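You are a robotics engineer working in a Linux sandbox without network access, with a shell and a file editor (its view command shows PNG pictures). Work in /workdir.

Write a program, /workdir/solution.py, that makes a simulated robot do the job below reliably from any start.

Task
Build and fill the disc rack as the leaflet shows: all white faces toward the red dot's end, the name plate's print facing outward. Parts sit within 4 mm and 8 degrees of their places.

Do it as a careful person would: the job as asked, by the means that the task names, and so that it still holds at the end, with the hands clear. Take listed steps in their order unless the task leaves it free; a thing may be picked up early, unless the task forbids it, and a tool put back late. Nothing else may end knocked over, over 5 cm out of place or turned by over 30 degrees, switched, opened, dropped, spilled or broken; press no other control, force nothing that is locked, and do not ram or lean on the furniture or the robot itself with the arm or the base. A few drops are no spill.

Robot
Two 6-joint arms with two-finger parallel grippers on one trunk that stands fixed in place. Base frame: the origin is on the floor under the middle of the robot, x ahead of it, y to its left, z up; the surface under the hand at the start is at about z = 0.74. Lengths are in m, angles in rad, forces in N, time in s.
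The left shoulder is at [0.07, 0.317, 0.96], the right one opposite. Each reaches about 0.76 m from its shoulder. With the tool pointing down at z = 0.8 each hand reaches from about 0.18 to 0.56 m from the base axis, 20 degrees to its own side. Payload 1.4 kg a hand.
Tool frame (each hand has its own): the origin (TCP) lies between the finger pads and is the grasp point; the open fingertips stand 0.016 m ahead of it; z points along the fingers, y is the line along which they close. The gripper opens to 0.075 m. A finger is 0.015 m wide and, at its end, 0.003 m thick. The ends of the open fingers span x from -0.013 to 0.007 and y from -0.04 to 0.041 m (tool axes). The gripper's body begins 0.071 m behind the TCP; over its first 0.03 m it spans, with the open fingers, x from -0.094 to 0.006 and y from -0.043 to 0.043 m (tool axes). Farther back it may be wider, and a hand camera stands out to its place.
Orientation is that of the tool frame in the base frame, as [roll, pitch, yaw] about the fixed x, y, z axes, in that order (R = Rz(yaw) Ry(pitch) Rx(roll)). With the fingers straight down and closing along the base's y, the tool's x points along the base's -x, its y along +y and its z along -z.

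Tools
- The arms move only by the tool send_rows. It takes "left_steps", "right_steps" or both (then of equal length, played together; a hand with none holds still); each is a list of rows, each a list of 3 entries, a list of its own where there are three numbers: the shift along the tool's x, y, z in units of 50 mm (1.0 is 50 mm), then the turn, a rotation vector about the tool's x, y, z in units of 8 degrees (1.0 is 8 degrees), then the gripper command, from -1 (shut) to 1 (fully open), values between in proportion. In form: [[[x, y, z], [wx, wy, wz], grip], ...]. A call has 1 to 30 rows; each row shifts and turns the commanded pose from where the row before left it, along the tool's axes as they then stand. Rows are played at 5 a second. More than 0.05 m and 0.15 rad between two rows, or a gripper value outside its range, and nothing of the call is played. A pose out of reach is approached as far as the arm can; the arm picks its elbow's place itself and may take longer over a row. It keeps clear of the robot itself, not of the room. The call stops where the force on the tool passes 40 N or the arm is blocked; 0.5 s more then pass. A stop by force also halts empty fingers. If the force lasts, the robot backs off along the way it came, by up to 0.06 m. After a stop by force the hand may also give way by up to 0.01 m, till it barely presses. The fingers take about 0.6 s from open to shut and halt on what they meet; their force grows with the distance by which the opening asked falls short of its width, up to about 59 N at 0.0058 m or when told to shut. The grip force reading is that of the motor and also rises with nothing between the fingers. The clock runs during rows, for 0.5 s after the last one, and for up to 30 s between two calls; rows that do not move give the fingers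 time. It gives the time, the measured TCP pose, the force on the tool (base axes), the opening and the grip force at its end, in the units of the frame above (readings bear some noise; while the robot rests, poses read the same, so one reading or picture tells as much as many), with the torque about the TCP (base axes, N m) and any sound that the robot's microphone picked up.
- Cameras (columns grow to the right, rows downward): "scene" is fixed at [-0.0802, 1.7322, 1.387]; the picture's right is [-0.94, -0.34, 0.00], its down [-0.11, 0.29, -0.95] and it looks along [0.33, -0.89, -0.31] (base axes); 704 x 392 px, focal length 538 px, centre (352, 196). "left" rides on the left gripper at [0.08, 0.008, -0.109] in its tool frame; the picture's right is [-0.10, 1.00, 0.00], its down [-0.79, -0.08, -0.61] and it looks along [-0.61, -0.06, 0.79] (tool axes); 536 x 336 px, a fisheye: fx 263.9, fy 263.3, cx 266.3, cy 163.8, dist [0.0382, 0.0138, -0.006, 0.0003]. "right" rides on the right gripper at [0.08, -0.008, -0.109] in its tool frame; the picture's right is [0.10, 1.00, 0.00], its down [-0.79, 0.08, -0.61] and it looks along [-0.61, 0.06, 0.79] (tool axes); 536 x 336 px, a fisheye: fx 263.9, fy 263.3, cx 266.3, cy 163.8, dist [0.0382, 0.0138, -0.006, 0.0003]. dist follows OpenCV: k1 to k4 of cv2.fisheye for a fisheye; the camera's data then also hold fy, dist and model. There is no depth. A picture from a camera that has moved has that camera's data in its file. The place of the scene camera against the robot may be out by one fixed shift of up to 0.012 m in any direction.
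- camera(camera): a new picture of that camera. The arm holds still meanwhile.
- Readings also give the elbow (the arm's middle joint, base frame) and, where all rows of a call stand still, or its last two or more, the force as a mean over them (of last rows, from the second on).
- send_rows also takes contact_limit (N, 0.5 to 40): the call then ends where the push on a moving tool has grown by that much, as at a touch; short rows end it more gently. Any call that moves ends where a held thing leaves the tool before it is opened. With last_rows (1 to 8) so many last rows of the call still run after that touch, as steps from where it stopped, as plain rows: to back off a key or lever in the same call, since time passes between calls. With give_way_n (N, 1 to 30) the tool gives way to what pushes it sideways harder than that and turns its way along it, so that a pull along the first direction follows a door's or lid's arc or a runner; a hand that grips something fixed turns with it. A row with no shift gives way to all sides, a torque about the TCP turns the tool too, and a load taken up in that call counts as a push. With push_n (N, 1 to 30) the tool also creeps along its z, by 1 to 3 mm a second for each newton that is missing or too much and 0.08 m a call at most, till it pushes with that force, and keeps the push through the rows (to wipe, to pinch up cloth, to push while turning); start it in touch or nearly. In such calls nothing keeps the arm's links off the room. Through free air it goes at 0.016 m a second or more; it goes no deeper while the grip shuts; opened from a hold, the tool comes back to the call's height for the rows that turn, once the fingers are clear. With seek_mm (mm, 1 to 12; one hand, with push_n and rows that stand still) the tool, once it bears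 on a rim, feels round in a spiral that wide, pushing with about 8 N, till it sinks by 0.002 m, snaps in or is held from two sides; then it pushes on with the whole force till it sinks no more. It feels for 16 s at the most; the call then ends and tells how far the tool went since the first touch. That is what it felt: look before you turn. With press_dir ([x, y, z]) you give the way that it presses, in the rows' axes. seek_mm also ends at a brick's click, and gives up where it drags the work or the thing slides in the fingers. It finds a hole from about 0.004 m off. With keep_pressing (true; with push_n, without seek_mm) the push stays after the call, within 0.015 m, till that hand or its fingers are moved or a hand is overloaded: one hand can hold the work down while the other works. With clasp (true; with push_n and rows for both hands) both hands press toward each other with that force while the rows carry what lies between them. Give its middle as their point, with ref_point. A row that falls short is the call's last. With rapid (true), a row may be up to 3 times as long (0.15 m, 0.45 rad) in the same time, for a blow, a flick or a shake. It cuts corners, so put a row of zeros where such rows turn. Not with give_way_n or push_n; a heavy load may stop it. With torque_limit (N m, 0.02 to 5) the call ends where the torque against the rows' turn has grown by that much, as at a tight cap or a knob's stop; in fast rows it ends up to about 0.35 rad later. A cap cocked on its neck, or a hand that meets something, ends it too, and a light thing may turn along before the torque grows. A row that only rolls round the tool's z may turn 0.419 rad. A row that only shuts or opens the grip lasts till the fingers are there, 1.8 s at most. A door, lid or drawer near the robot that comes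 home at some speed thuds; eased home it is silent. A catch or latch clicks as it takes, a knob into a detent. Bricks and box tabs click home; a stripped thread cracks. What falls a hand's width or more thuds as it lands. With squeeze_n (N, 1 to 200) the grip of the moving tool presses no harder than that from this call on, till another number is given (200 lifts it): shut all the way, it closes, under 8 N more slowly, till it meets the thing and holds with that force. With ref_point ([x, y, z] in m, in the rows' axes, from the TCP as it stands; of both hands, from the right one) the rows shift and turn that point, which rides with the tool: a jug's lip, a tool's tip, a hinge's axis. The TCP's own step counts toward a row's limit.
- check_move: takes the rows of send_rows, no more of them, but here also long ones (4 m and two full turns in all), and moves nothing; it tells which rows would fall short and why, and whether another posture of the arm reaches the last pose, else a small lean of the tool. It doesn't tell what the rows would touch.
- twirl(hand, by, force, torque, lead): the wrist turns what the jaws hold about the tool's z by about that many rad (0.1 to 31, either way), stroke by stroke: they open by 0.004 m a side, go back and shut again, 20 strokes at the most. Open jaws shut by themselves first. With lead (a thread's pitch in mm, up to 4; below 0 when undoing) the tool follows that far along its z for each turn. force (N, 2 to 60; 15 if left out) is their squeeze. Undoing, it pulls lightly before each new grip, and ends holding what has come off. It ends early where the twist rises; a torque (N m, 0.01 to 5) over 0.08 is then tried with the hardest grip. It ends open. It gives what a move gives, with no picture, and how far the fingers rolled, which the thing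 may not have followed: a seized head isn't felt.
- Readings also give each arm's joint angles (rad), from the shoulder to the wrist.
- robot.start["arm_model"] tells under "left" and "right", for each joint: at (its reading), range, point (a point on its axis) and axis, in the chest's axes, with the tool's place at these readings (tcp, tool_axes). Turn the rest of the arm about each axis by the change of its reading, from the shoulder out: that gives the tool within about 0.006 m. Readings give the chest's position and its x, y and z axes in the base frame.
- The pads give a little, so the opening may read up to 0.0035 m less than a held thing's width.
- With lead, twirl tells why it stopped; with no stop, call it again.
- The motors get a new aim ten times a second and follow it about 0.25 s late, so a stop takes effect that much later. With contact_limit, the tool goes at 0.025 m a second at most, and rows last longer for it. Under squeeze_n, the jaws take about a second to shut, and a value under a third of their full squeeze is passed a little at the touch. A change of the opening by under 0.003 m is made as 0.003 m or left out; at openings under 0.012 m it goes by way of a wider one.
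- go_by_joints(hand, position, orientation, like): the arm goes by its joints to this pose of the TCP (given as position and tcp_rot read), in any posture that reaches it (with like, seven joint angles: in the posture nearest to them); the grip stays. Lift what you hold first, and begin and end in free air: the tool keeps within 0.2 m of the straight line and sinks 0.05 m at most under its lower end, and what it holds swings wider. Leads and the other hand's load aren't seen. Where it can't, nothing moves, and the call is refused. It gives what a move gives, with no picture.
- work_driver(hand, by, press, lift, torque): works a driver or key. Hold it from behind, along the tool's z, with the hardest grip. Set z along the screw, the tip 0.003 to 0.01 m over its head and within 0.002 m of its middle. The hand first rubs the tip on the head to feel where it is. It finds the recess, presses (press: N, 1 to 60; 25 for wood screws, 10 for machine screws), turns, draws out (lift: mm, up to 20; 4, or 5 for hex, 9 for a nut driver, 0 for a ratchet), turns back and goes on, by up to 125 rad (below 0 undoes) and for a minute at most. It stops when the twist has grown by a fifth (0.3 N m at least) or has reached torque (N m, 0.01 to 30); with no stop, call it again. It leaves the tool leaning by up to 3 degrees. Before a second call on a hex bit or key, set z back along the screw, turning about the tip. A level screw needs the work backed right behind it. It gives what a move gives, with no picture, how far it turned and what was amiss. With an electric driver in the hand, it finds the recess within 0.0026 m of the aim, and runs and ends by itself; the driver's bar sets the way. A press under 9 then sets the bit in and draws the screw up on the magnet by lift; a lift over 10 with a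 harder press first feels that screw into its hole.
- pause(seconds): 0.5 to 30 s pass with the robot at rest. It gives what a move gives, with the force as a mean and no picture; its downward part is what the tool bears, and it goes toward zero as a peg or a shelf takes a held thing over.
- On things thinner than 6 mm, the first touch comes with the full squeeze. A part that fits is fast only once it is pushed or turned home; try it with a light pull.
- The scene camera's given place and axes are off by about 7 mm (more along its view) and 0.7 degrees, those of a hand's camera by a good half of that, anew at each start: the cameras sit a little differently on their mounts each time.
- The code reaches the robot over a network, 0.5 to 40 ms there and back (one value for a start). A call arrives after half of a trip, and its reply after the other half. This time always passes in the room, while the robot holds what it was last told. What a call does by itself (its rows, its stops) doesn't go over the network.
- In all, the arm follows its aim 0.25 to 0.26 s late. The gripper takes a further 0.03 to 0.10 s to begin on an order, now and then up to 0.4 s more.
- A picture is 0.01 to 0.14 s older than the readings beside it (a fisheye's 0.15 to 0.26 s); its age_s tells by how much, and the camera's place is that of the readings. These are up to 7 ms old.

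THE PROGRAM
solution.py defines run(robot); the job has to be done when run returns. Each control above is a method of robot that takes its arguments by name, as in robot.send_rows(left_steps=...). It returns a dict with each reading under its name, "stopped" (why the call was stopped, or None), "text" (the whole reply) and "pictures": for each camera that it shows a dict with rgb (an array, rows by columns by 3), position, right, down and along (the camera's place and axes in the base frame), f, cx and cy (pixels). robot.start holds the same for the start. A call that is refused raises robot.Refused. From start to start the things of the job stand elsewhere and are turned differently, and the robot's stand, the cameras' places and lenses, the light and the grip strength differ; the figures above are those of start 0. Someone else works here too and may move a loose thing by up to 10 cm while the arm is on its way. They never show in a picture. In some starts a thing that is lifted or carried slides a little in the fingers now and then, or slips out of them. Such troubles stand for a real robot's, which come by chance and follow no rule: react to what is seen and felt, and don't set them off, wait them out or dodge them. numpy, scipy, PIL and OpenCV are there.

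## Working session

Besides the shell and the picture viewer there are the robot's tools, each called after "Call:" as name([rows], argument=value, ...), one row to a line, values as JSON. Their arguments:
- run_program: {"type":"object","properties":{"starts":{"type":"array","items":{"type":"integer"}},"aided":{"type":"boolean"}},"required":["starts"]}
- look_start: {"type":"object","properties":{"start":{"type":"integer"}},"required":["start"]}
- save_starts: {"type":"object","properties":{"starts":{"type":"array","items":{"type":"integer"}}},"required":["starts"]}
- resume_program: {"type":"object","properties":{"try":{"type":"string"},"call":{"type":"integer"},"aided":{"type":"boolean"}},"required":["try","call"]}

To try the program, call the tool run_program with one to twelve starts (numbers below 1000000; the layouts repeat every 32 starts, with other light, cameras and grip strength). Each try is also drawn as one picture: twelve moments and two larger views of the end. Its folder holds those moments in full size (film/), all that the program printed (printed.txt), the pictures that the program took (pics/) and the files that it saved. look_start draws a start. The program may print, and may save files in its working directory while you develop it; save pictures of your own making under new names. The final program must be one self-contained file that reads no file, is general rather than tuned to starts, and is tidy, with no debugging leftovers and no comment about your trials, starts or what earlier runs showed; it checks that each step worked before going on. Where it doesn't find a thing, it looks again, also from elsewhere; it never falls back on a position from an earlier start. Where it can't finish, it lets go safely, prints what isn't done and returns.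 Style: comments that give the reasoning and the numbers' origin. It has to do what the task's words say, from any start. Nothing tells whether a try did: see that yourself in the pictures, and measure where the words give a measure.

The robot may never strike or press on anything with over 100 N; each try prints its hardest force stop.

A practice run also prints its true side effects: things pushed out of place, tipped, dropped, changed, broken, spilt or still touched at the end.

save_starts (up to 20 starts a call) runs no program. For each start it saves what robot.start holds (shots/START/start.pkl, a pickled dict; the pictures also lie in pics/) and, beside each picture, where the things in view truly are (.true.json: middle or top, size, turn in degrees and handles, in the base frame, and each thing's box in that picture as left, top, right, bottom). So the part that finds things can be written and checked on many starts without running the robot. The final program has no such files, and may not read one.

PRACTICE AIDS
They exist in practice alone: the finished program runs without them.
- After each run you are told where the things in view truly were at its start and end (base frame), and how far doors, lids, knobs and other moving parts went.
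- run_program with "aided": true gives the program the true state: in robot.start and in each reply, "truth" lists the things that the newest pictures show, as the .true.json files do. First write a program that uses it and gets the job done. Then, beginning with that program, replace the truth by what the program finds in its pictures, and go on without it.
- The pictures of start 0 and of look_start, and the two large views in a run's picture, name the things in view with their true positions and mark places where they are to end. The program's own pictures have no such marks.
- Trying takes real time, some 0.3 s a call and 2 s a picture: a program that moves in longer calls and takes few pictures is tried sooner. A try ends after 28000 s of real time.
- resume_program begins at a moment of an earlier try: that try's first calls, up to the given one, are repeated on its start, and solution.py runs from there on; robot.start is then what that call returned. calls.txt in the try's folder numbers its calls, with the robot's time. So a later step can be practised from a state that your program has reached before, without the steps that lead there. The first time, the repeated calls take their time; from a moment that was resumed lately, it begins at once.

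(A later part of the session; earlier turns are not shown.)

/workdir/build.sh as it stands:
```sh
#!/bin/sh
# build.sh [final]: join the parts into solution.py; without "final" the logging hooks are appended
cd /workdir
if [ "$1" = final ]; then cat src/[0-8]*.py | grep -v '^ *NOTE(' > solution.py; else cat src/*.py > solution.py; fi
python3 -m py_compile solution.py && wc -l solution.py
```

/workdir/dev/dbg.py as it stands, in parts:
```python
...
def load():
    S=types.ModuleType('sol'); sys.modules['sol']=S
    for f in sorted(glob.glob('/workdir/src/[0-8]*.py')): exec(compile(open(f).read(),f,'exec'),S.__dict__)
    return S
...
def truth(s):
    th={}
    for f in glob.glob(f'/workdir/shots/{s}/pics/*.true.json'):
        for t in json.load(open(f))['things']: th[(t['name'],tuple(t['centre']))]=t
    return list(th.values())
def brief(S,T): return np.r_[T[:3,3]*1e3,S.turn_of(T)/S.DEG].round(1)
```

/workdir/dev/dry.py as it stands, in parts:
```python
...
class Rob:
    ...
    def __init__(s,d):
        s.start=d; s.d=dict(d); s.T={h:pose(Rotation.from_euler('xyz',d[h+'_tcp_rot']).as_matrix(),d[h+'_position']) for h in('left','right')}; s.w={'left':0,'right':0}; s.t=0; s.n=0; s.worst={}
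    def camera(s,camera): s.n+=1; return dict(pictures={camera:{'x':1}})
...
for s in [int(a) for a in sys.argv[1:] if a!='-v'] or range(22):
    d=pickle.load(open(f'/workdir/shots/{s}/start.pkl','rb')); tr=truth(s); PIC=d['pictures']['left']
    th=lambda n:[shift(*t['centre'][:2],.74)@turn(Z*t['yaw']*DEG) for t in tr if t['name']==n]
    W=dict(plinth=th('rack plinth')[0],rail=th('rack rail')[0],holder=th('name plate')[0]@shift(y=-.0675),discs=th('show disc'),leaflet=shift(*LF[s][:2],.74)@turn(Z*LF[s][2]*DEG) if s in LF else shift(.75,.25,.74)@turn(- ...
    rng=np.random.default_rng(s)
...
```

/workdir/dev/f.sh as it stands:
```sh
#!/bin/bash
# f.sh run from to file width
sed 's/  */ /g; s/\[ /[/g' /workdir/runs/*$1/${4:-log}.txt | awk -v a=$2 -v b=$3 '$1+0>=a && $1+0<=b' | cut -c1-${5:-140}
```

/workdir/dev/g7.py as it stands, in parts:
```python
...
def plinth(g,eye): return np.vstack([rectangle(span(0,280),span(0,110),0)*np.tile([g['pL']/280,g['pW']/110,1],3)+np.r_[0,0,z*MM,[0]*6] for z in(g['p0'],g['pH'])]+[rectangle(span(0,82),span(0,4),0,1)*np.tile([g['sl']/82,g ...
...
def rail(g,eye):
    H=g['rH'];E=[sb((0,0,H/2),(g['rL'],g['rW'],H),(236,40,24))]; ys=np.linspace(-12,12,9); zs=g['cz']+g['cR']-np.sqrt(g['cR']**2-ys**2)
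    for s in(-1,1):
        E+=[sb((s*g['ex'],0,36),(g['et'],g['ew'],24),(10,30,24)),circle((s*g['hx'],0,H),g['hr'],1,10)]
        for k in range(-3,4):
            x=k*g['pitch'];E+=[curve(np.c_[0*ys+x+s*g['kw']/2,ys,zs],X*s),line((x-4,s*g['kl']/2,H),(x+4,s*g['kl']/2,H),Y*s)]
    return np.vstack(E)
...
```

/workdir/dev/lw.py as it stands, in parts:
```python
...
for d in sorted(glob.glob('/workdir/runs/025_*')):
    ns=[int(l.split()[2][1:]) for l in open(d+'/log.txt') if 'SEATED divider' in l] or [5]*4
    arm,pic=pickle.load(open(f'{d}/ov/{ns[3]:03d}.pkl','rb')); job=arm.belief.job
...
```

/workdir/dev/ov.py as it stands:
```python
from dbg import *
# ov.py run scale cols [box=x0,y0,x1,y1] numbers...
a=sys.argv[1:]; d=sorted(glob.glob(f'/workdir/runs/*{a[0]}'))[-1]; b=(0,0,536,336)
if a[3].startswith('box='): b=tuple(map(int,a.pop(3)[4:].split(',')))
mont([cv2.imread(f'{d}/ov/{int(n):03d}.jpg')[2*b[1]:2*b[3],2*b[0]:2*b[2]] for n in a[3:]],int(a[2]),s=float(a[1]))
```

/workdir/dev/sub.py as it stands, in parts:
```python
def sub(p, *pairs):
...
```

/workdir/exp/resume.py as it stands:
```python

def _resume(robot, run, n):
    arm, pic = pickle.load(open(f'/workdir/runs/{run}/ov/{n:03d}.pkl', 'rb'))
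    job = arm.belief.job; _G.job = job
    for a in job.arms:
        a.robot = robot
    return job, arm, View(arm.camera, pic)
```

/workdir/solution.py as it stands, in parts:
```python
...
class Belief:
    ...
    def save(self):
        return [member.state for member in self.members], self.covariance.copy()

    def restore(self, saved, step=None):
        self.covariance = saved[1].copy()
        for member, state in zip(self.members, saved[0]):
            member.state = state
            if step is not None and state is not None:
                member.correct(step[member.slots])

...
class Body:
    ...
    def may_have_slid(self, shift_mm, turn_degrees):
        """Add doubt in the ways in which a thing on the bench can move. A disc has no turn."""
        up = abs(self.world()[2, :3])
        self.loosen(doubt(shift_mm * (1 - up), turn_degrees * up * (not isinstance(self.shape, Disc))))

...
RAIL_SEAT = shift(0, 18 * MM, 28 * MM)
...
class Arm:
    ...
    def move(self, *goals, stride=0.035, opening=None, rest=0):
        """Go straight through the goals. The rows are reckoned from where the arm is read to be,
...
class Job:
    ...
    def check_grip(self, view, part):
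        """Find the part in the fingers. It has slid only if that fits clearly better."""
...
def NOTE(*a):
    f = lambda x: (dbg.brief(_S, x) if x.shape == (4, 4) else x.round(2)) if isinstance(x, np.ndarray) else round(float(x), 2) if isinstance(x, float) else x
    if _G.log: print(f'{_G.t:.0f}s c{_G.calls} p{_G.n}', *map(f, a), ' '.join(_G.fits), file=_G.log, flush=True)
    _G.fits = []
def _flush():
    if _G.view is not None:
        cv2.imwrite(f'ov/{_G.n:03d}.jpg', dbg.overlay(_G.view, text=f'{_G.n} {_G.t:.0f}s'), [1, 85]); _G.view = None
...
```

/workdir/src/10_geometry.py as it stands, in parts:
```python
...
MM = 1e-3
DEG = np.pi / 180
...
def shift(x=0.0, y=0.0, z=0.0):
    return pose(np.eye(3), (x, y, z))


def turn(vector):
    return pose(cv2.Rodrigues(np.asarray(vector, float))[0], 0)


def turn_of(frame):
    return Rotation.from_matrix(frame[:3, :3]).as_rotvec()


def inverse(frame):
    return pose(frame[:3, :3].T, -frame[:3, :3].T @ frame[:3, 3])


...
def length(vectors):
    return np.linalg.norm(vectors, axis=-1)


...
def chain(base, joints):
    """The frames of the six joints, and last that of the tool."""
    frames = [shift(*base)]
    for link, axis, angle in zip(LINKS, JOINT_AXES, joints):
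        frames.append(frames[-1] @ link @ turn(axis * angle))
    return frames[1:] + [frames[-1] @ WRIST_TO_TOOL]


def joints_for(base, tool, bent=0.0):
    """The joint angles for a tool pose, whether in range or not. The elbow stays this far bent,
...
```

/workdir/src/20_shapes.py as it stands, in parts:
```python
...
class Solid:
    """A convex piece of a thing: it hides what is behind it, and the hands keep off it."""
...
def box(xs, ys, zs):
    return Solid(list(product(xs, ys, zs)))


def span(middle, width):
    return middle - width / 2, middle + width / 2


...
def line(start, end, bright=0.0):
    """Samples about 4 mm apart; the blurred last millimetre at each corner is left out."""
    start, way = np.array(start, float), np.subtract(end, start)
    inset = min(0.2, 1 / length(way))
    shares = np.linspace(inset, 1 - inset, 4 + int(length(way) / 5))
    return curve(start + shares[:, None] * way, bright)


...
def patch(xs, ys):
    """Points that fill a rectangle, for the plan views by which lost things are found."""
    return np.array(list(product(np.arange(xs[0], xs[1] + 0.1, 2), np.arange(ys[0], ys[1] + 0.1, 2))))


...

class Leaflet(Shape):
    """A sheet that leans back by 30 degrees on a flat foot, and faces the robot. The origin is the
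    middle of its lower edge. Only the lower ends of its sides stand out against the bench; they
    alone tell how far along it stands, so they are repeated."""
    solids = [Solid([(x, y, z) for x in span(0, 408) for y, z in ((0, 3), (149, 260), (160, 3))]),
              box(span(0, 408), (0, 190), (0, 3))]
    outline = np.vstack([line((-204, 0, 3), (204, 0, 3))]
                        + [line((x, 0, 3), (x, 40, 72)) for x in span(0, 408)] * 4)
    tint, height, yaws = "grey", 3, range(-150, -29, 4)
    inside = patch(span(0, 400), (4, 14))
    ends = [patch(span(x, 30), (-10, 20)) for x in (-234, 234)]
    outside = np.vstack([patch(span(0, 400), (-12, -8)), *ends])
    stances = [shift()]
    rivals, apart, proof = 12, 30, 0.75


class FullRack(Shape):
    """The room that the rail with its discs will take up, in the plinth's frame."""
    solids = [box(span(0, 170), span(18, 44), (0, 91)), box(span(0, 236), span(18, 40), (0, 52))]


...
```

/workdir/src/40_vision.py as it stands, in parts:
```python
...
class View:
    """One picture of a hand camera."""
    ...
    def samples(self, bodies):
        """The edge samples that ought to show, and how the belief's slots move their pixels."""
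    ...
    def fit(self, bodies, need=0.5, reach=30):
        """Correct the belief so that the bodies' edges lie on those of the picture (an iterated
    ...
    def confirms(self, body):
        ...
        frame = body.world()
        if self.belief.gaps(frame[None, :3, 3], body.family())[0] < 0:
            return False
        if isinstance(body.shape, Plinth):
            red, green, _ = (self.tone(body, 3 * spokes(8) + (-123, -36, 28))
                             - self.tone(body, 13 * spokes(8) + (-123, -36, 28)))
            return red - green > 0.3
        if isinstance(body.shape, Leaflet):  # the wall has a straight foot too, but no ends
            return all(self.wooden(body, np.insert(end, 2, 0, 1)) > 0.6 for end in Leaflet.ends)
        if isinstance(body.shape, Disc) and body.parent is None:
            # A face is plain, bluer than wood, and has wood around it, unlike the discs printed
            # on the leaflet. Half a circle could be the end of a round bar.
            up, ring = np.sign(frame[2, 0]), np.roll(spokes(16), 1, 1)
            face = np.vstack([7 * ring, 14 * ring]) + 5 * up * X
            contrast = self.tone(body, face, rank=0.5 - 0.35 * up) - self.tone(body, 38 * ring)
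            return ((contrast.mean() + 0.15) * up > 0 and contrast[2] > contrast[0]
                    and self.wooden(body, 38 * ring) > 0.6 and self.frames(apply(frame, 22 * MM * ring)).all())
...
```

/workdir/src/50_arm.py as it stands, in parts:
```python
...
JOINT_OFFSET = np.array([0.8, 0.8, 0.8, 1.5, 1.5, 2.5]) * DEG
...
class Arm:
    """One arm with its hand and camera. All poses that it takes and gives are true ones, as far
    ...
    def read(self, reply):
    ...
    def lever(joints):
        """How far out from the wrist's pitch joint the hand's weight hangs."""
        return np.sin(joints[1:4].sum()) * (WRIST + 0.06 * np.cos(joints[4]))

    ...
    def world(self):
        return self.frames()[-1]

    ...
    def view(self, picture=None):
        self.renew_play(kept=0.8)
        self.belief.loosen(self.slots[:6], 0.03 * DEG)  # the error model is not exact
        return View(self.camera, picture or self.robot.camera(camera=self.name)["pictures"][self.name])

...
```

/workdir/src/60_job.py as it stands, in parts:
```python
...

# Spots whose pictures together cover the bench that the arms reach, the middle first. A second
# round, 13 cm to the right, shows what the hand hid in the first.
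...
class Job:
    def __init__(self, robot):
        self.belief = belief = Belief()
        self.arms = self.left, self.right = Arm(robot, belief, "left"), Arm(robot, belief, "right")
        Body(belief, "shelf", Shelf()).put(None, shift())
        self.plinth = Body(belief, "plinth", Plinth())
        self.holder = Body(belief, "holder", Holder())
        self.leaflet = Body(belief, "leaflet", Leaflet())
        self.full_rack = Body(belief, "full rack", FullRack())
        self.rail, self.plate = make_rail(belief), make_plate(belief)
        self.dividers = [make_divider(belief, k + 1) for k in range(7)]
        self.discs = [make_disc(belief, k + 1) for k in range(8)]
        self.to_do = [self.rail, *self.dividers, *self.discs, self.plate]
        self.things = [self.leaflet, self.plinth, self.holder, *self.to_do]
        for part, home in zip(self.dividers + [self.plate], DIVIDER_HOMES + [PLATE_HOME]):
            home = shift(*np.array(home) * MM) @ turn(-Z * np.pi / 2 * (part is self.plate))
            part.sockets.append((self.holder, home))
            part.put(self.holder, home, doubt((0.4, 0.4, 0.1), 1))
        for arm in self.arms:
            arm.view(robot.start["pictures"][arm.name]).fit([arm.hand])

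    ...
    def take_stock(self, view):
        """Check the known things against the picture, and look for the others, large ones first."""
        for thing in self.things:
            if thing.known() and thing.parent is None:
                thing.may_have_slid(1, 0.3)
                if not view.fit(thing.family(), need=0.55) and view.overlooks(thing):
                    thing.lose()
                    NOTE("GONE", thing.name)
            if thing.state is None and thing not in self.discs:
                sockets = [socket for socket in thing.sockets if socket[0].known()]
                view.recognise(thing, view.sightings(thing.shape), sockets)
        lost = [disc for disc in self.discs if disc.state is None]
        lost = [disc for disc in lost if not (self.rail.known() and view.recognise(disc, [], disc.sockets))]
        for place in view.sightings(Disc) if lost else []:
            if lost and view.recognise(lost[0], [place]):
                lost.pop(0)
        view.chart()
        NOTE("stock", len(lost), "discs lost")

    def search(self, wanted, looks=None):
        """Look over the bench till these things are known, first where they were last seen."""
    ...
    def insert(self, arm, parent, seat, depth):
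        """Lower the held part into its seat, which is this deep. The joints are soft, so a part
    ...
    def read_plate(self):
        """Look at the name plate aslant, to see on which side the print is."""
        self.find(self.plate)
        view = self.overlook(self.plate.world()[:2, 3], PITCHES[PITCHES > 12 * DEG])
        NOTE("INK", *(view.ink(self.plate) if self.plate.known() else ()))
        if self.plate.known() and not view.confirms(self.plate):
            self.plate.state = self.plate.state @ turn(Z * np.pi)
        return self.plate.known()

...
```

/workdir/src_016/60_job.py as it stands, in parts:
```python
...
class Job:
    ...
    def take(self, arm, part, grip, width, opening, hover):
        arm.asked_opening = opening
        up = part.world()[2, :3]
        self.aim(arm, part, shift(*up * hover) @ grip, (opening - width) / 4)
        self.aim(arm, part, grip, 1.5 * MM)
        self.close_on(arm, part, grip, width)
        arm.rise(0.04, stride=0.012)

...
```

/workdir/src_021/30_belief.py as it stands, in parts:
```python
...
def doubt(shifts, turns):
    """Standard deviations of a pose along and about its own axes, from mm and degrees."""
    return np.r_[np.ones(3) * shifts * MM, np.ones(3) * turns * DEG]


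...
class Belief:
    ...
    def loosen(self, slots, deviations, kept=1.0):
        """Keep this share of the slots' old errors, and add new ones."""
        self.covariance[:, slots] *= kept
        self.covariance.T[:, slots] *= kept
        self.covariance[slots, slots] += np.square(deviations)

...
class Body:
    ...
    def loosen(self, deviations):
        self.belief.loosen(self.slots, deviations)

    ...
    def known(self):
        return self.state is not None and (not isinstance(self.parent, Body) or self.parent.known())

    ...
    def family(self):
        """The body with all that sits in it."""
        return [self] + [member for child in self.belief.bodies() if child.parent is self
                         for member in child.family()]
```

View /workdir/v/m.png

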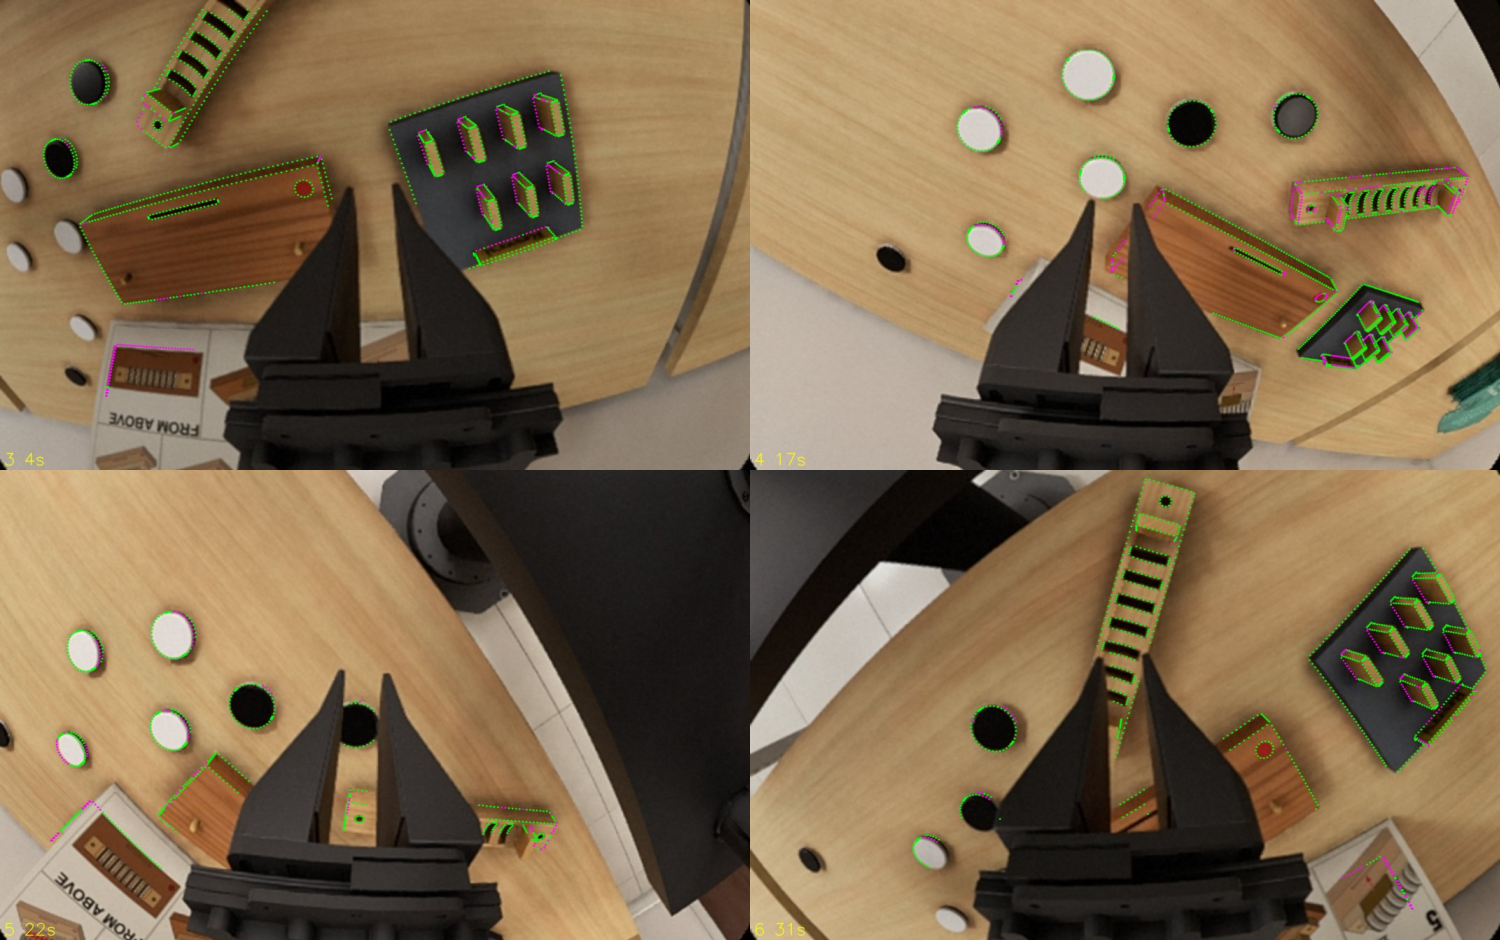

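```bash
cd /workdir/dev && cat > rs.py <<'E'
"""replay the opening stock pictures of runs through the present code"""
from dbg import *
S=load(); from sol import *
import glob,re
S.NOTE=lambda *a:GONE.append(a[1]) if a[0]=='GONE' else 0
for pre in sys.argv[1:]:
  for d in sorted(glob.glob(f'/workdir/runs/{pre}*')):
    GONE=[]; s=int(d.split('start')[1])%32; ns=[]
    for l in open(d+'/log.txt'):
        if 'stock' in l: ns.append(int(l.split()[2][1:]))
        elif 'GONE' not in l: break
    arm,pic=pickle.load(open(f'{d}/ov/003.pkl','rb')); old=arm.belief.job
    st=pickle.load(open(f'/workdir/shots/{s}/start.pkl','rb'))
    def rep(j): return {k:v for a in j.arms for k,v in {a.name+'_tcp_rot':Rotation.from_matrix(a.reading[:3,:3]).as_euler('xyz'),a.name+'_position':a.reading[:3,3],a.name+'_opening':a.opening,a.name+'_force':a.force}.items()}
    st['pictures']={h:pickle.load(open(f'{d}/ov/00{k}.pkl','rb'))[1] for k,h in((1,'left'),(2,'right'))}
    job=Job(SimpleNamespace(start=st)); t=time.time(); lf=None
    for n in ns:
        arm,pic=pickle.load(open(f'{d}/ov/{n:03d}.pkl','rb'))
        for a in job.arms: a.read(rep(arm.belief.job))
        a=getattr(job,arm.name); v=a.view(pic); v.fit([a.hand]); job.take_stock(v)
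        if lf is None and job.leaflet.known(): lf=n
    tr=truth(s); e=[]
    for nm,b in(('rack plinth',job.plinth),('rack rail',job.rail),('name plate',job.plate)):
        c=[t['centre'][:2] for t in tr if t['name']==nm][0]; e.append(length(b.world()[:2,3]-c)*1e3 if b.known() else -1)
    D=[b.world()[:2,3] for b in job.discs if b.known()]
    e.append(max(min(length(np.array(D)-t['centre'][:2])) for t in tr if t['name']=='show disc')*1e3)
    print(d[14:],len(ns),np.round(e).astype(int),len(D),'swing',[round(float(a.state[0]/DEG),1) for a in job.arms],'leaf',lf,brief(S,job.leaflet.world())[[0,1,5]].round() if lf else '',*GONE,'%.0fs'%(time.time()-t))
E
python rs.py 025 > /tmp/r0 &
sleep 5; python - <<'E'
from sub import sub
sub('src/20_shapes.py',('class Leaflet(Shape):','class FullRack'),'''class Leaflet(Shape):
    """An A3 sheet that leans back by 30 degrees on a flat foot, and faces the robot. The origin is
    the middle of its lower edge. Only the lower ends of its sides stand out against the bench; they
    alone tell how far along it stands, so they are repeated."""
    solids = [Solid([(x, y, z) for x in span(0, 420) for y, z in ((0, 3), (149, 260), (160, 3))]),
              box(span(0, 420), (0, 190), (0, 3))]
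    outline = np.vstack([line((-210, 0, 3), (210, 0, 3))]
                        + [line((x, 0, 3), (x, 40, 72)) for x in span(0, 420)] * 4)
    tint, height, yaws = "grey", 3, range(-150, -29, 4)
    inside = patch(span(0, 412), (4, 14))
    borders = [patch(span(0, 412), (-12, -8))] + [patch(span(x, 30), (-10, 20)) for x in (-240, 240)]
    outside = np.vstack(borders)
    stances = [shift()]
    rivals, apart, proof = 12, 30, 0.75


''')
sub('src/40_vision.py','''for end in Leaflet.ends)''','for border in Leaflet.borders)','np.insert(end, 2, 0, 1)','np.insert(border, 2, 0, 1)')
sub('src/60_job.py','self.things = [self.leaflet, self.plinth, self.holder, *self.to_do]','self.things = [self.plinth, self.holder, self.rail, self.leaflet, *self.to_do[1:]]',
'''        """Check the known things against the picture, and look for the others, large ones first."""
        for thing in self.things:
            if thing.known() and thing.parent is None:
''','''        """Check the known things against the picture, and look for the others, large ones first.
        A false match would mislead about the arm. So the things are first fitted all together, and
        the leaflet, whose print is full of straight edges, is left where it was found."""
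        loose = [thing for thing in self.things if thing.known() and thing.parent is None and thing is not self.leaflet]
        if loose:
            view.fit([member for thing in loose for member in thing.family()])
        for thing in self.things:
            if thing in loose:
''')
E
python rs.py 025 > /tmp/r1; wait; cat /tmp/r0 /tmp/r1
```

```text
025_start128 8 [30 20 46 22] 8 swing [3.6, 3.1] leaf 3 [614. 341. -85.] 14s
025_start131 5 [13 13 15 12] 8 swing [0.6, 1.2] leaf 7 [691. 241. -88.] 18s
025_start132 5 [11  9  5 19] 8 swing [0.4, 1.0] leaf 7 [748. 253. -90.] 20s
025_start133 3 [ 8 10 10 10] 8 swing [-0.4, 0.9] leaf 3 [608. 170. -86.] 10s
025_start135 3 [ 4 21  6  8] 8 swing [0.1, 0.3] leaf 3 [652. 160. -89.] 10s
025_start136 10 [28 26 41 34] 8 swing [2.1, 2.9] leaf 3 [676. 134. -90.] 23s
025_start137 4 [14 12 16 16] 8 swing [-1.1, -2.2] leaf 3 [548. 240. -80.] 13s
025_start139 8 [14 13 15 12] 8 swing [0.5, 1.1] leaf 7 [728. 293. -89.] 22s
025_start143 7 [12  8 15 13] 8 swing [-1.1, -0.5] leaf 7 [688. 174. -92.] 22s
025_start146 10 [ 9  7  9 11] 8 swing [0.8, 0.6] leaf 5 [ 715. -152. -136.] 21s
025_start147 5 [6 6 7 8] 8 swing [-0.5, -0.4] leaf 7 [655. 117. -93.] 18s
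025_start148 5 [15 10 19 17] 8 swing [-0.7, -0.9] leaf 7 [735. 192. -84.] 21s
025_start128 8 [28 19 46 20] 8 swing [3.5, 3.0] leaf 3 [616. 344. -86.] 15s
025_start131 5 [13 13 17 11] 8 swing [1.0, 1.2] leaf 7 [695. 250. -89.] 20s
025_start132 5 [13 10  6 20] 8 swing [0.5, 1.0] leaf 7 [750. 253. -90.] 22s
025_start133 3 [10 11 11 10] 8 swing [-0.2, 1.1] leaf 3 [603. 178. -87.] 11s
025_start135 3 [ 4 21  6  8] 8 swing [0.1, 0.2] leaf 3 [650. 165. -89.] 12s
025_start136 10 [27 24 39 34] 8 swing [2.2, 3.1] leaf 7 [625. 145. -92.] 29s
025_start137 4 [13  7 20 15] 8 swing [-0.5, -2.3] leaf 3 [557. 242. -80.] 13s
025_start139 8 [10 11 12 10] 8 swing [0.4, 0.9] leaf 7 [736. 297. -90.] 24s
025_start143 7 [11  8 13 12] 8 swing [-0.9, -0.5] leaf 7 [692. 181. -92.] 23s
025_start146 10 [ 9  7  8 10] 8 swing [0.9, 0.7] leaf 5 [ 721. -154. -137.] 22s
025_start147 5 [3 4 5 5] 8 swing [-0.2, -0.3] leaf 7 [659. 126. -94.] 19s
025_start148 5 [16 11 19 18] 8 swing [-0.7, -1.0] leaf 7 [738. 178. -84.] 22s
```

```bash
cd /workdir/dev && cat > em.py <<'E'
"""collect true tool poses (from plinth/holder fits and the truth) against readings"""
from dbg import *
S=load(); from sol import *
import glob,re
S.NOTE=lambda *a:0
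out={}
for d in sorted(glob.glob('/workdir/runs/025*')):
    s=int(d.split('start')[1])
    if s not in (128,131,135,136,137,143) or s%2!=int(sys.argv[1]): continue
    tr=truth(s%32); th=lambda n:[shift(*t['centre'][:2],.74)@turn(Z*t['yaw']*DEG) for t in tr if t['name']==n]
    W=dict(plinth=th('rack plinth')[0],holder=th('name plate')[0]@shift(y=-.0675))
    R=[]
    for l in open(d+'/log.txt'):
        w=l.split()
        if w[3] not in('stock','aim','SEATED'): continue
        n=int(w[2][1:])
        for nm in W:
            if not re.search(nm[:3]+r':0\.[789]',l): continue
            arm,pic=pickle.load(open(f'{d}/ov/{n:03d}.pkl','rb')); b=getattr(arm.belief.job,nm)
            if not b.known(): continue
            v=View(arm.camera,pic)
            if not v.fit(b.family(),need=.7): continue
            b.loosen(doubt(3,1))
            if v.samples(b.family()).weights.sum()<150 or not v.fit(b.family(),need=.7,reach=4): continue
            R.append((n,arm.name,nm,arm.reading,W[nm]@inverse(b.world())@arm.world(),W[nm]))
    out[s]=R; print(s,len(R))
pickle.dump(out,open(f'/tmp/em{sys.argv[1]}.pkl','wb'))
E
python em.py 0 & python em.py 1; wait; python - <<'E'
from dbg import *
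S=load(); from sol import *
O={**pickle.load(open('/tmp/em0.pkl','rb')),**pickle.load(open('/tmp/em1.pkl','rb'))}
for s in(128,136,137):
    print(s); last=None
    for n,a,nm,rd,T,_ in O[s]:
        j=joints_for(np.array([.06,.3 if a=='left' else -.3,.96]),rd)
        if last is None or min(length(j-k) for k in last)>.35:
            last=(last or [])+[j]; print(' ',n,a[0],nm[0],(j/DEG).round().astype(int),brief(S,inverse(rd)@T))
E
```

```text
128 109
136 127
131 111
135 83
137 100
143 98
128
  4 r h [27 36 49 95  0  1] [-6.6  2.7  4.1  1.  -3.  -0.5]
  6 l p [-27  31  69  97  -1   1] [ 2.8 15.3 -7.6  0.9  5.7 -1.7]
  8 l h [31 46 28 92 -1  2] [  5.4 -14.1   7.1   1.1   5.8  -2.1]
  19 l p [-11  44  67  54   0   5] [ 5.8  6.3  6.   1.3  6.4 -2. ]
  27 l h [40 39 68 62  0  4] [  7.2 -17.4   3.6   1.4   6.3  -2.3]
  32 l p [-2 34 77 44  3 12] [ 6.7 -0.6  9.3  1.9  6.2 -2.2]
  37 l p [-3 49 49 73  0 11] [ 3.3  0.9  4.1  1.7  6.4 -1.8]
  60 l h [ 25  41  65  63  -2 -10] [  6.5 -10.    3.6  -0.6   6.3  -2.1]
  79 l h [40 50 49 65  0  4] [  8.6 -16.9   5.6   1.3   6.3  -2.3]
  84 l p [-13  29  86  37  -1   2] [ 7.7  8.1  9.   0.8  6.4 -1.9]
  206 l p [-17  38  56  70  -1  -2] [ 4.9  9.6  5.2  0.5  6.3 -2. ]
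  224 l h [ 36  55  42  69  -6 -90] [15.7  8.1  6.9 -6.4  0.7 -1.5]
  227 l p [ -7  29  85  59 -10 -82] [-4.8  3.2  5.9 -5.6  1.6 -1. ]
136
  4 r p [27 37 48 94  0  1] [-3.2  0.5 -0.8  1.2  0.3 -0.7]
  6 l h [-26  32  70  94   2   1] [ 0.2 12.5 -8.6 -2.   7.   1.4]
  11 l p [-37  43  35  91   2  -2] [ 5.3 18.   7.8 -2.1  7.5  1.3]
  22 l p [-22  55  41  68  -2 -27] [ 4.4 13.7  9.4 -5.4  6.2  1.8]
  23 l h [23 26 88 48  4  8] [  7.8 -13.    7.   -0.5   7.8   1.1]
  26 l p [-17  33  72  47  -6 -22] [ 6.8  8.6 14.  -4.4  6.6  2.6]
  87 l h [ 7 22 95 39  0 -8] [ 8.9 -3.5  7.9 -2.8  7.2  2. ]
  122 l h [18 36 87 29  4  3] [ 10.9 -11.9   8.8  -1.2   7.7   1.6]
  124 l p [-31  35  71  39 -16 -32] [ 7.5 15.4 19.  -5.7  5.9  4.1]
  132 l p [-28  46  54  55  -8 -31] [ 5.1 15.  15.2 -5.9  6.1  3. ]
  240 r p [ 3 26 55 69  0  2] [-3.2 -2.6  0.9  0.8  0.3 -1. ]
  256 l h [11 52 46 72  7 86] [-6.5 -7.9  6.7  7.2  2.4  1. ]
  259 l p [-28  40  66  61  10  56] [14.3  3.4  6.   4.8  6.   0.3]
137
  4 r h [28 35 51 94  0  1] [-10.  -10.2   2.9  -2.    3.8  -5.1]
  6 l h [-27  24  81  96  -2   0] [-4.4 -6.   2.4  3.5 -2.6 -3.6]
  14 l p [-11  35  83  54  -4  -7] [ 0.1 -0.  -0.8  3.3 -2.3 -3.7]
  19 l h [39 29 86 63 -1 24] [-3.6  7.   0.7  1.8 -4.1 -3.3]
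  23 l p [-4 24 95 45 -4  1] [-1.1  1.  -3.1  2.8 -2.8 -3.7]
  34 l p [-3 37 72 70 -3  1] [-0.2 -0.4  0.9  2.9 -2.7 -3.4]
  45 l h [26 29 94 54 -2 12] [-2.8  4.6 -0.5  2.4 -3.4 -3.5]
  74 l h [35 43 63 71 -1 20] [-3.   6.8  1.1  2.3 -4.  -3. ]
  98 l h [25 43 74 60 -2 10] [-2.4  5.5 -0.3  2.7 -3.6 -3.3]
  106 l p [-18  42  63  74  -4 -13] [ 0.6 -2.1 -0.2  3.6 -2.  -3.4]
  112 l p [-68  27  67  93  -3   1] [ -3.2 -13.7   0.5   2.9  -3.   -3.4]
  215 l p [25 18 72 78 -3  0] [-3.6  6.8 -0.3  3.3 -3.5 -3.9]
  216 l h [ 31  47  58  75  -7 -74] [-7.9 -4.6 -1.8  4.   2.1 -3.4]
  219 l p [-11  22  96  67 -13 -96] [-0.4 -0.9 -3.   3.2  3.5 -4. ]
```

```bash
cd /workdir/dev && cat > em2.py <<'E'
from dbg import *
S=load(); from sol import *
from scipy.optimize import least_squares
O={**pickle.load(open('/tmp/em0.pkl','rb')),**pickle.load(open('/tmp/em1.pkl','rb'))}
base=np.array([.06,.3,.96])
def grav(j):
    s1,s2,s3=np.sin(j[1]),np.sin(j[1]+j[2]),Arm.lever(j)
    return np.array([0,.264*s1*2.2+.252*s2*1.4+s3,.252*s2*1.4+s3,s3,0,0])
for s in sorted(O):
    R=[];J=[]
    for r in O[s]:
        j=joints_for(base,r[3])
        if r[1]=='left' and all(length(j-k)>.08 for k in J): R.append(r); J.append(j)
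    for name,sb,sg in(('now',1e-6,1e-6),('base',20,1e-6),('base+sag',20,.03)):
        sig=np.r_[JOINT_OFFSET*2,.08,[sb*MM]*3,sg,sg,.3*DEG,.3*DEG]
        def model(p,j): return shift(*p[7:10])@chain(base,j+p[:6]+grav(j)*(0,p[10],p[11],.16+p[6],0,0))[-1]
        def res(q):
            p=q*sig; out=[]
            for (n,a,nm,rd,T,W),j in zip(R,J):
                T=W@turn(Z*p[12+(nm=='holder')])@inverse(W)@T; M=model(p,j)
                out.append(np.r_[(T-M)[:3,3]/MM,turn_of(T@inverse(M))/DEG/.3])
            return np.r_[np.ravel(out),q]
        f=least_squares(res,np.zeros(len(sig)),loss='soft_l1'); p=f.x*sig; r=f.fun[:-len(sig)].reshape(-1,6)
        print(s,len(R),name.ljust(8),(np.sqrt((r**2).mean(0))*[1,1,1,.3,.3,.3]).round(2),(p[:6]/DEG).round(1),(p[7:10]/MM).round(),(p[[10,11,6]]+[0,0,.16]).round(3))
E
python em2.py
```

```text
128 43 now      [5.35 9.9  2.14 0.18 0.23 0.09] [ 0.1  5.9 -8.9  8.8  0.9 -1.8] [-0.  0.  0.] [-0.     0.     0.216]
128 43 base     [0.71 1.15 0.93 0.14 0.24 0.09] [ 0.6 -0.4  1.4  5.3  0.9 -1.7] [28.  1. -3.] [0.    0.    0.072]
128 43 base+sag [0.65 1.04 0.72 0.14 0.22 0.09] [ 0.6 -2.   1.5  5.5  0.9 -1.7] [29.  1. -5.] [ 0.028 -0.003  0.089]
131 45 now      [2.21 7.81 2.14 0.27 0.19 0.13] [ 0.4  3.4 -4.9  4.9  1.2  0.7] [ 0. -0.  0.] [-0.    -0.     0.112]
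131 45 base     [0.93 1.   0.9  0.22 0.23 0.13] [ 0.1 -0.4  0.8  3.1  1.2  0.7] [17.  1. -2.] [0.    0.    0.087]
131 45 base+sag [0.84 1.   0.79 0.24 0.22 0.13] [ 0.2 -1.3  1.2  3.5  1.2  0.6] [17.  1. -5.] [ 0.016 -0.023  0.1  ]
135 48 now      [0.84 1.18 0.82 0.2  0.36 0.15] [ 0.8  0.8 -1.4  1.2  2.4  3.9] [0. 0. 0.] [-0.    -0.     0.144]
135 48 base     [0.54 0.67 0.77 0.18 0.31 0.14] [0.9 0.3 0.4 0.1 2.4 3.8] [ 4. -0.  4.] [-0.    -0.     0.055]
135 48 base+sag [0.6  0.67 0.76 0.18 0.3  0.14] [ 0.9  0.7  0.6 -0.   2.4  3.8] [ 4. -1.  5.] [-0.005 -0.01   0.047]
136 55 now      [ 4.45 11.64  3.01  0.22  0.29  0.14] [  0.3   7.3 -10.5  10.3  -1.9   1.9] [-0. -0. -0.] [-0.    -0.     0.231]
136 55 base     [1.09 0.95 2.04 0.13 0.37 0.15] [-0.4  0.7 -0.   7.  -2.   1.5] [29. -5. -3.] [0.    0.    0.107]
136 55 base+sag [0.91 0.87 1.67 0.12 0.31 0.15] [-0.2 -1.7 -1.   7.4 -2.   1.4] [29. -7. -6.] [0.046 0.049 0.069]
137 52 now      [2.07 4.02 1.55 0.19 0.36 0.17] [ 1.5 -2.5  3.4 -3.9  3.2 -2. ] [-0.  0. -0.] [0.    0.    0.125]
137 52 base     [0.86 0.79 0.58 0.16 0.37 0.17] [ 0.8 -0.   0.9 -3.9  3.1 -2.5] [-10.   6.   5.] [0.    0.    0.051]
137 52 base+sag [0.83 0.78 0.55 0.16 0.36 0.17] [ 0.8 -0.6  0.9 -3.6  3.1 -2.5] [-10.   6.   4.] [ 0.012 -0.006  0.071]
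143 49 now      [2.08 2.64 1.39 0.11 0.24 0.13] [ 0.1 -1.7  2.6 -2.8  0.3 -1.4] [ 0. -0.  0.] [0.    0.    0.083]
143 49 base     [0.67 0.74 0.77 0.11 0.2  0.13] [-0.   0.4 -0.4 -2.   0.3 -1.5] [-9.  2.  3.] [0.    0.    0.105]
143 49 base+sag [0.66 0.72 0.74 0.1  0.2  0.13] [ 0.  -0.3 -0.4 -1.9  0.3 -1.5] [-9.  2.  2.] [0.013 0.    0.111]
```

```bash
cd /workdir && sed -n 108,116p runs/025_start146/calls.txt | cut -c1-100; cat > exp/t.py <<'E'

def _run(robot):
    job, arm, view = _resume(robot, '025_start146', 30)
    view.fit(job.plinth.family()); view.fit([job.rail], need=0.1)
    here = job.plinth.world()
    step = np.array([-.12, .2])
    way = [here @ shift(*leg) for start, end in ((0 * step, step * (1, 0)), (step * (1, 0), step)) for leg in np.linspace(start, end, 1 + round(length(end - start) / 0.02))[1:]]
    tools = [frame @ inverse(here) @ arm.world() for frame in way]
    for k in range(0, len(way), 2):
        arm.move(*tools[k:k + 2], stride=0.007)
        saved = job.belief.save()
        job.plinth.state = way[k + 1]; job.plinth.may_have_slid(8, 2); job.plinth.loosen(doubt((0, 0, 3), 0))
        view = arm.view(); view.fit([job.plinth], need=.3); job.check_grip(view, job.rail)
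        NOTE('leg', k, inverse(job.plinth.world() @ RAIL_SEAT) @ job.rail.world(), inverse(way[k + 1]) @ job.plinth.world(), arm.force)
        _flush(); job.belief.restore(saved)
E
./build.sh && cat exp/resume.py exp/t.py >> solution.py
```

```text
108 174.3 s camera
109 177.0 s send_rows
110 177.0 s camera
111 178.5 s send_rows
112 178.5 s camera
113 186.0 s send_rows
114 190.1 s send_rows
115 191.0 s send_rows
116 191.9 s send_rows
1876 solution.py
```

Call:
resume_program(try="025_start146", call=112)

```text
start 146: the program ran to its end; ended at 198 s after 16 calls; force stops 0; side effects: rack rail is still touched; picture: runs/026_start146/film.png
truly, at the start (base frame, m): rack plinth middle [0.625, -0.082, 0.761], turned 46.0 degrees; rack rail middle [0.445, -0.042, 0.764], turned -136.0 degrees; divider middle [0.6, 0.188, 0.767], turned -136.0 degrees; divider middle [0.574, 0.163, 0.767], turned -136.0 degrees; divider middle [0.548, 0.138, 0.767], turned -136.0 degrees; divider middle [0.522, 0.113, 0.767], turned -136.0 degrees; divider middle [0.646, 0.14, 0.767], turned -136.0 degrees; divider middle [0.62, 0.115, 0.767], turned -136.0 degrees; divider middle [0.594, 0.09, 0.767], turned -136.0 degrees; name plate middle [0.644, 0.064, 0.761], turned -136.0 degrees; show disc middle [0.286, -0.388, 0.745], turned -125.0 degrees; show disc middle [0.247, -0.232, 0.745], turned -151.0 degrees; show disc middle [0.261, -0.029, 0.745], turned 28.0 degrees; show disc middle [0.436, -0.153, 0.745], turned -134.0 degrees; show disc middle [0.354, -0.343, 0.745], turned -159.0 degrees; show disc middle [0.514, -0.416, 0.745], turned -131.0 degrees
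truly, at the end (base frame, m): rack plinth middle [0.445, -0.056, 0.761], turned 75.0 degrees; rack rail middle [0.38, -0.023, 0.796], turned -136.0 degrees; divider middle [0.601, 0.188, 0.767], turned -136.0 degrees; divider middle [0.575, 0.164, 0.767], turned -136.0 degrees; divider middle [0.549, 0.139, 0.767], turned -136.0 degrees; divider middle [0.523, 0.114, 0.767], turned -136.0 degrees; divider middle [0.646, 0.141, 0.767], turned -136.0 degrees; divider middle [0.62, 0.116, 0.767], turned -136.0 degrees; divider middle [0.594, 0.091, 0.767], turned -136.0 degrees; name plate middle [0.644, 0.064, 0.761], turned -137.0 degrees; show disc middle [0.286, -0.388, 0.745], turned -125.0 degrees; show disc middle [0.247, -0.232, 0.745], turned -151.0 degrees; show disc middle [0.261, -0.029, 0.745], turned 28.0 degrees; show disc middle [0.316, 0.034, 0.745], turned -102.0 degrees; show disc middle [0.354, -0.343, 0.745], turned -159.0 degrees; show disc middle [0.514, -0.416, 0.745], turned -131.0 degrees
robot 198s, real 32s, cpu 5s, 8 pictures
```

```bash
cd /workdir/dev && bash f.sh 026_start146 0 300 log 170; bash f.sh 026_start146 0 300 moves 170; python ov.py 026_start146 0.55 3 1 3 4 5 6 7
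```

```text
180s c2 p1 leg 0 [25.8 8.6 5.2 -1. 0.4 179.3] [-10.8 -13.1 -0.7 -0. -0. 2.2] [9.8 -1.8 -0.9] pli:0.83 rai:0.81 pli:0.77 rai:0.82
183s c4 p2 leg 2 [20.3 3.8 1.8 0.8 -2.2 177.2] [-11.3 -4.1 -0.9 -0. -0. 3.8] [10.4 -2.6 -1.7] pli:0.66 rai:0.84
186s c6 p3 leg 4 [-2.9 -0.5 0.6 -0.1 1.6 -179.8] [3.9 2.8 3.1 -0. -0. 0.1] [10.7 -4.1 -2.5] pli:0.77 rai:0.84
188s c8 p4 leg 6 [-28. -0.5 5.3 4.3 1.2 179.7] [13. -7.3 0.2 -0. -0. -2.1] [7.7 -4.8 -3.6] pli:0.72 rai:0.79
191s c10 p5 leg 8 [-9.3 16.7 5.4 2.7 -0.8 175.1] [-0.1 -19.2 1.4 -0. -0. 2.8] [6. -6.5 -2. ] pli:0.63 rai:0.81
193s c12 p6 leg 10 [8.1 15.5 -1.6 1.7 -2.4 176.2] [-15.4 -14.4 2.8 -0. -0. 2.3] [4.8 -6.7 -3.2] pli:0.39 rai:0.79
196s c14 p7 leg 12 [9.3 18.2 -0.5 1.7 -1.9 176.7] [-13.7 -16.9 1.3 -0. -0. 3.4] [4.8 -6.9 -2.9] pli:0.35 rai:0.79
198s c16 p8 leg 14 [-9.4 0.1 3. 2.9 -1.4 179.6] [0. 0.1 -0. -0. -0. 0. ] [2.8 -6.2 -3.9] pli:0.00 rai:0.79
180.5 c1 left 6 {} [598.3 -89.1 794.5] [-35. 67.5 42.2 18.2 5.2 7. ] [9.8 -1.8 -0.9] 30.1
183.1 c3 left 8 {} [564.3 -120.4 793.6] [-39.4 65.9 44.7 18.2 2.6 3.9] [10.4 -2.6 -1.7] 30.1
185.9 c5 left 8 {} [527.7 -152.6 793.6] [-44.3 64.5 47.6 17.1 -0.6 1. ] [10.7 -4.1 -2.5] 30.1
188.1 c7 left 6 {} [497.3 -141.3 798. ] [-44.5 56.2 64.5 6.4 2.8 0.5] [7.7 -4.8 -3.6] 30.1
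190.8 c9 left 8 {} [466.2 -109.2 796.6] [-44.6 48.3 79.3 1.1 2.3 0.3] [6. -6.5 -2. ] 30.1
193.3 c11 left 7 {} [438.3 -78.5 794.4] [-44.6 41.9 92.2 -4.7 1.4 0.7] [4.8 -6.7 -3.2] 30.1
195.8 c13 left 7 {} [411.7 -47.8 793.4] [-44.7 36. 104.4 -11.3 -0. -0.2] [4.8 -6.9 -2.9] 30.1
198.1 c15 left 6 {} [382. -21. 793.8] [-44.7 30.4 115.2 -16.5 0.6 -0.2] [2.8 -6.2 -3.9] 30.1
```

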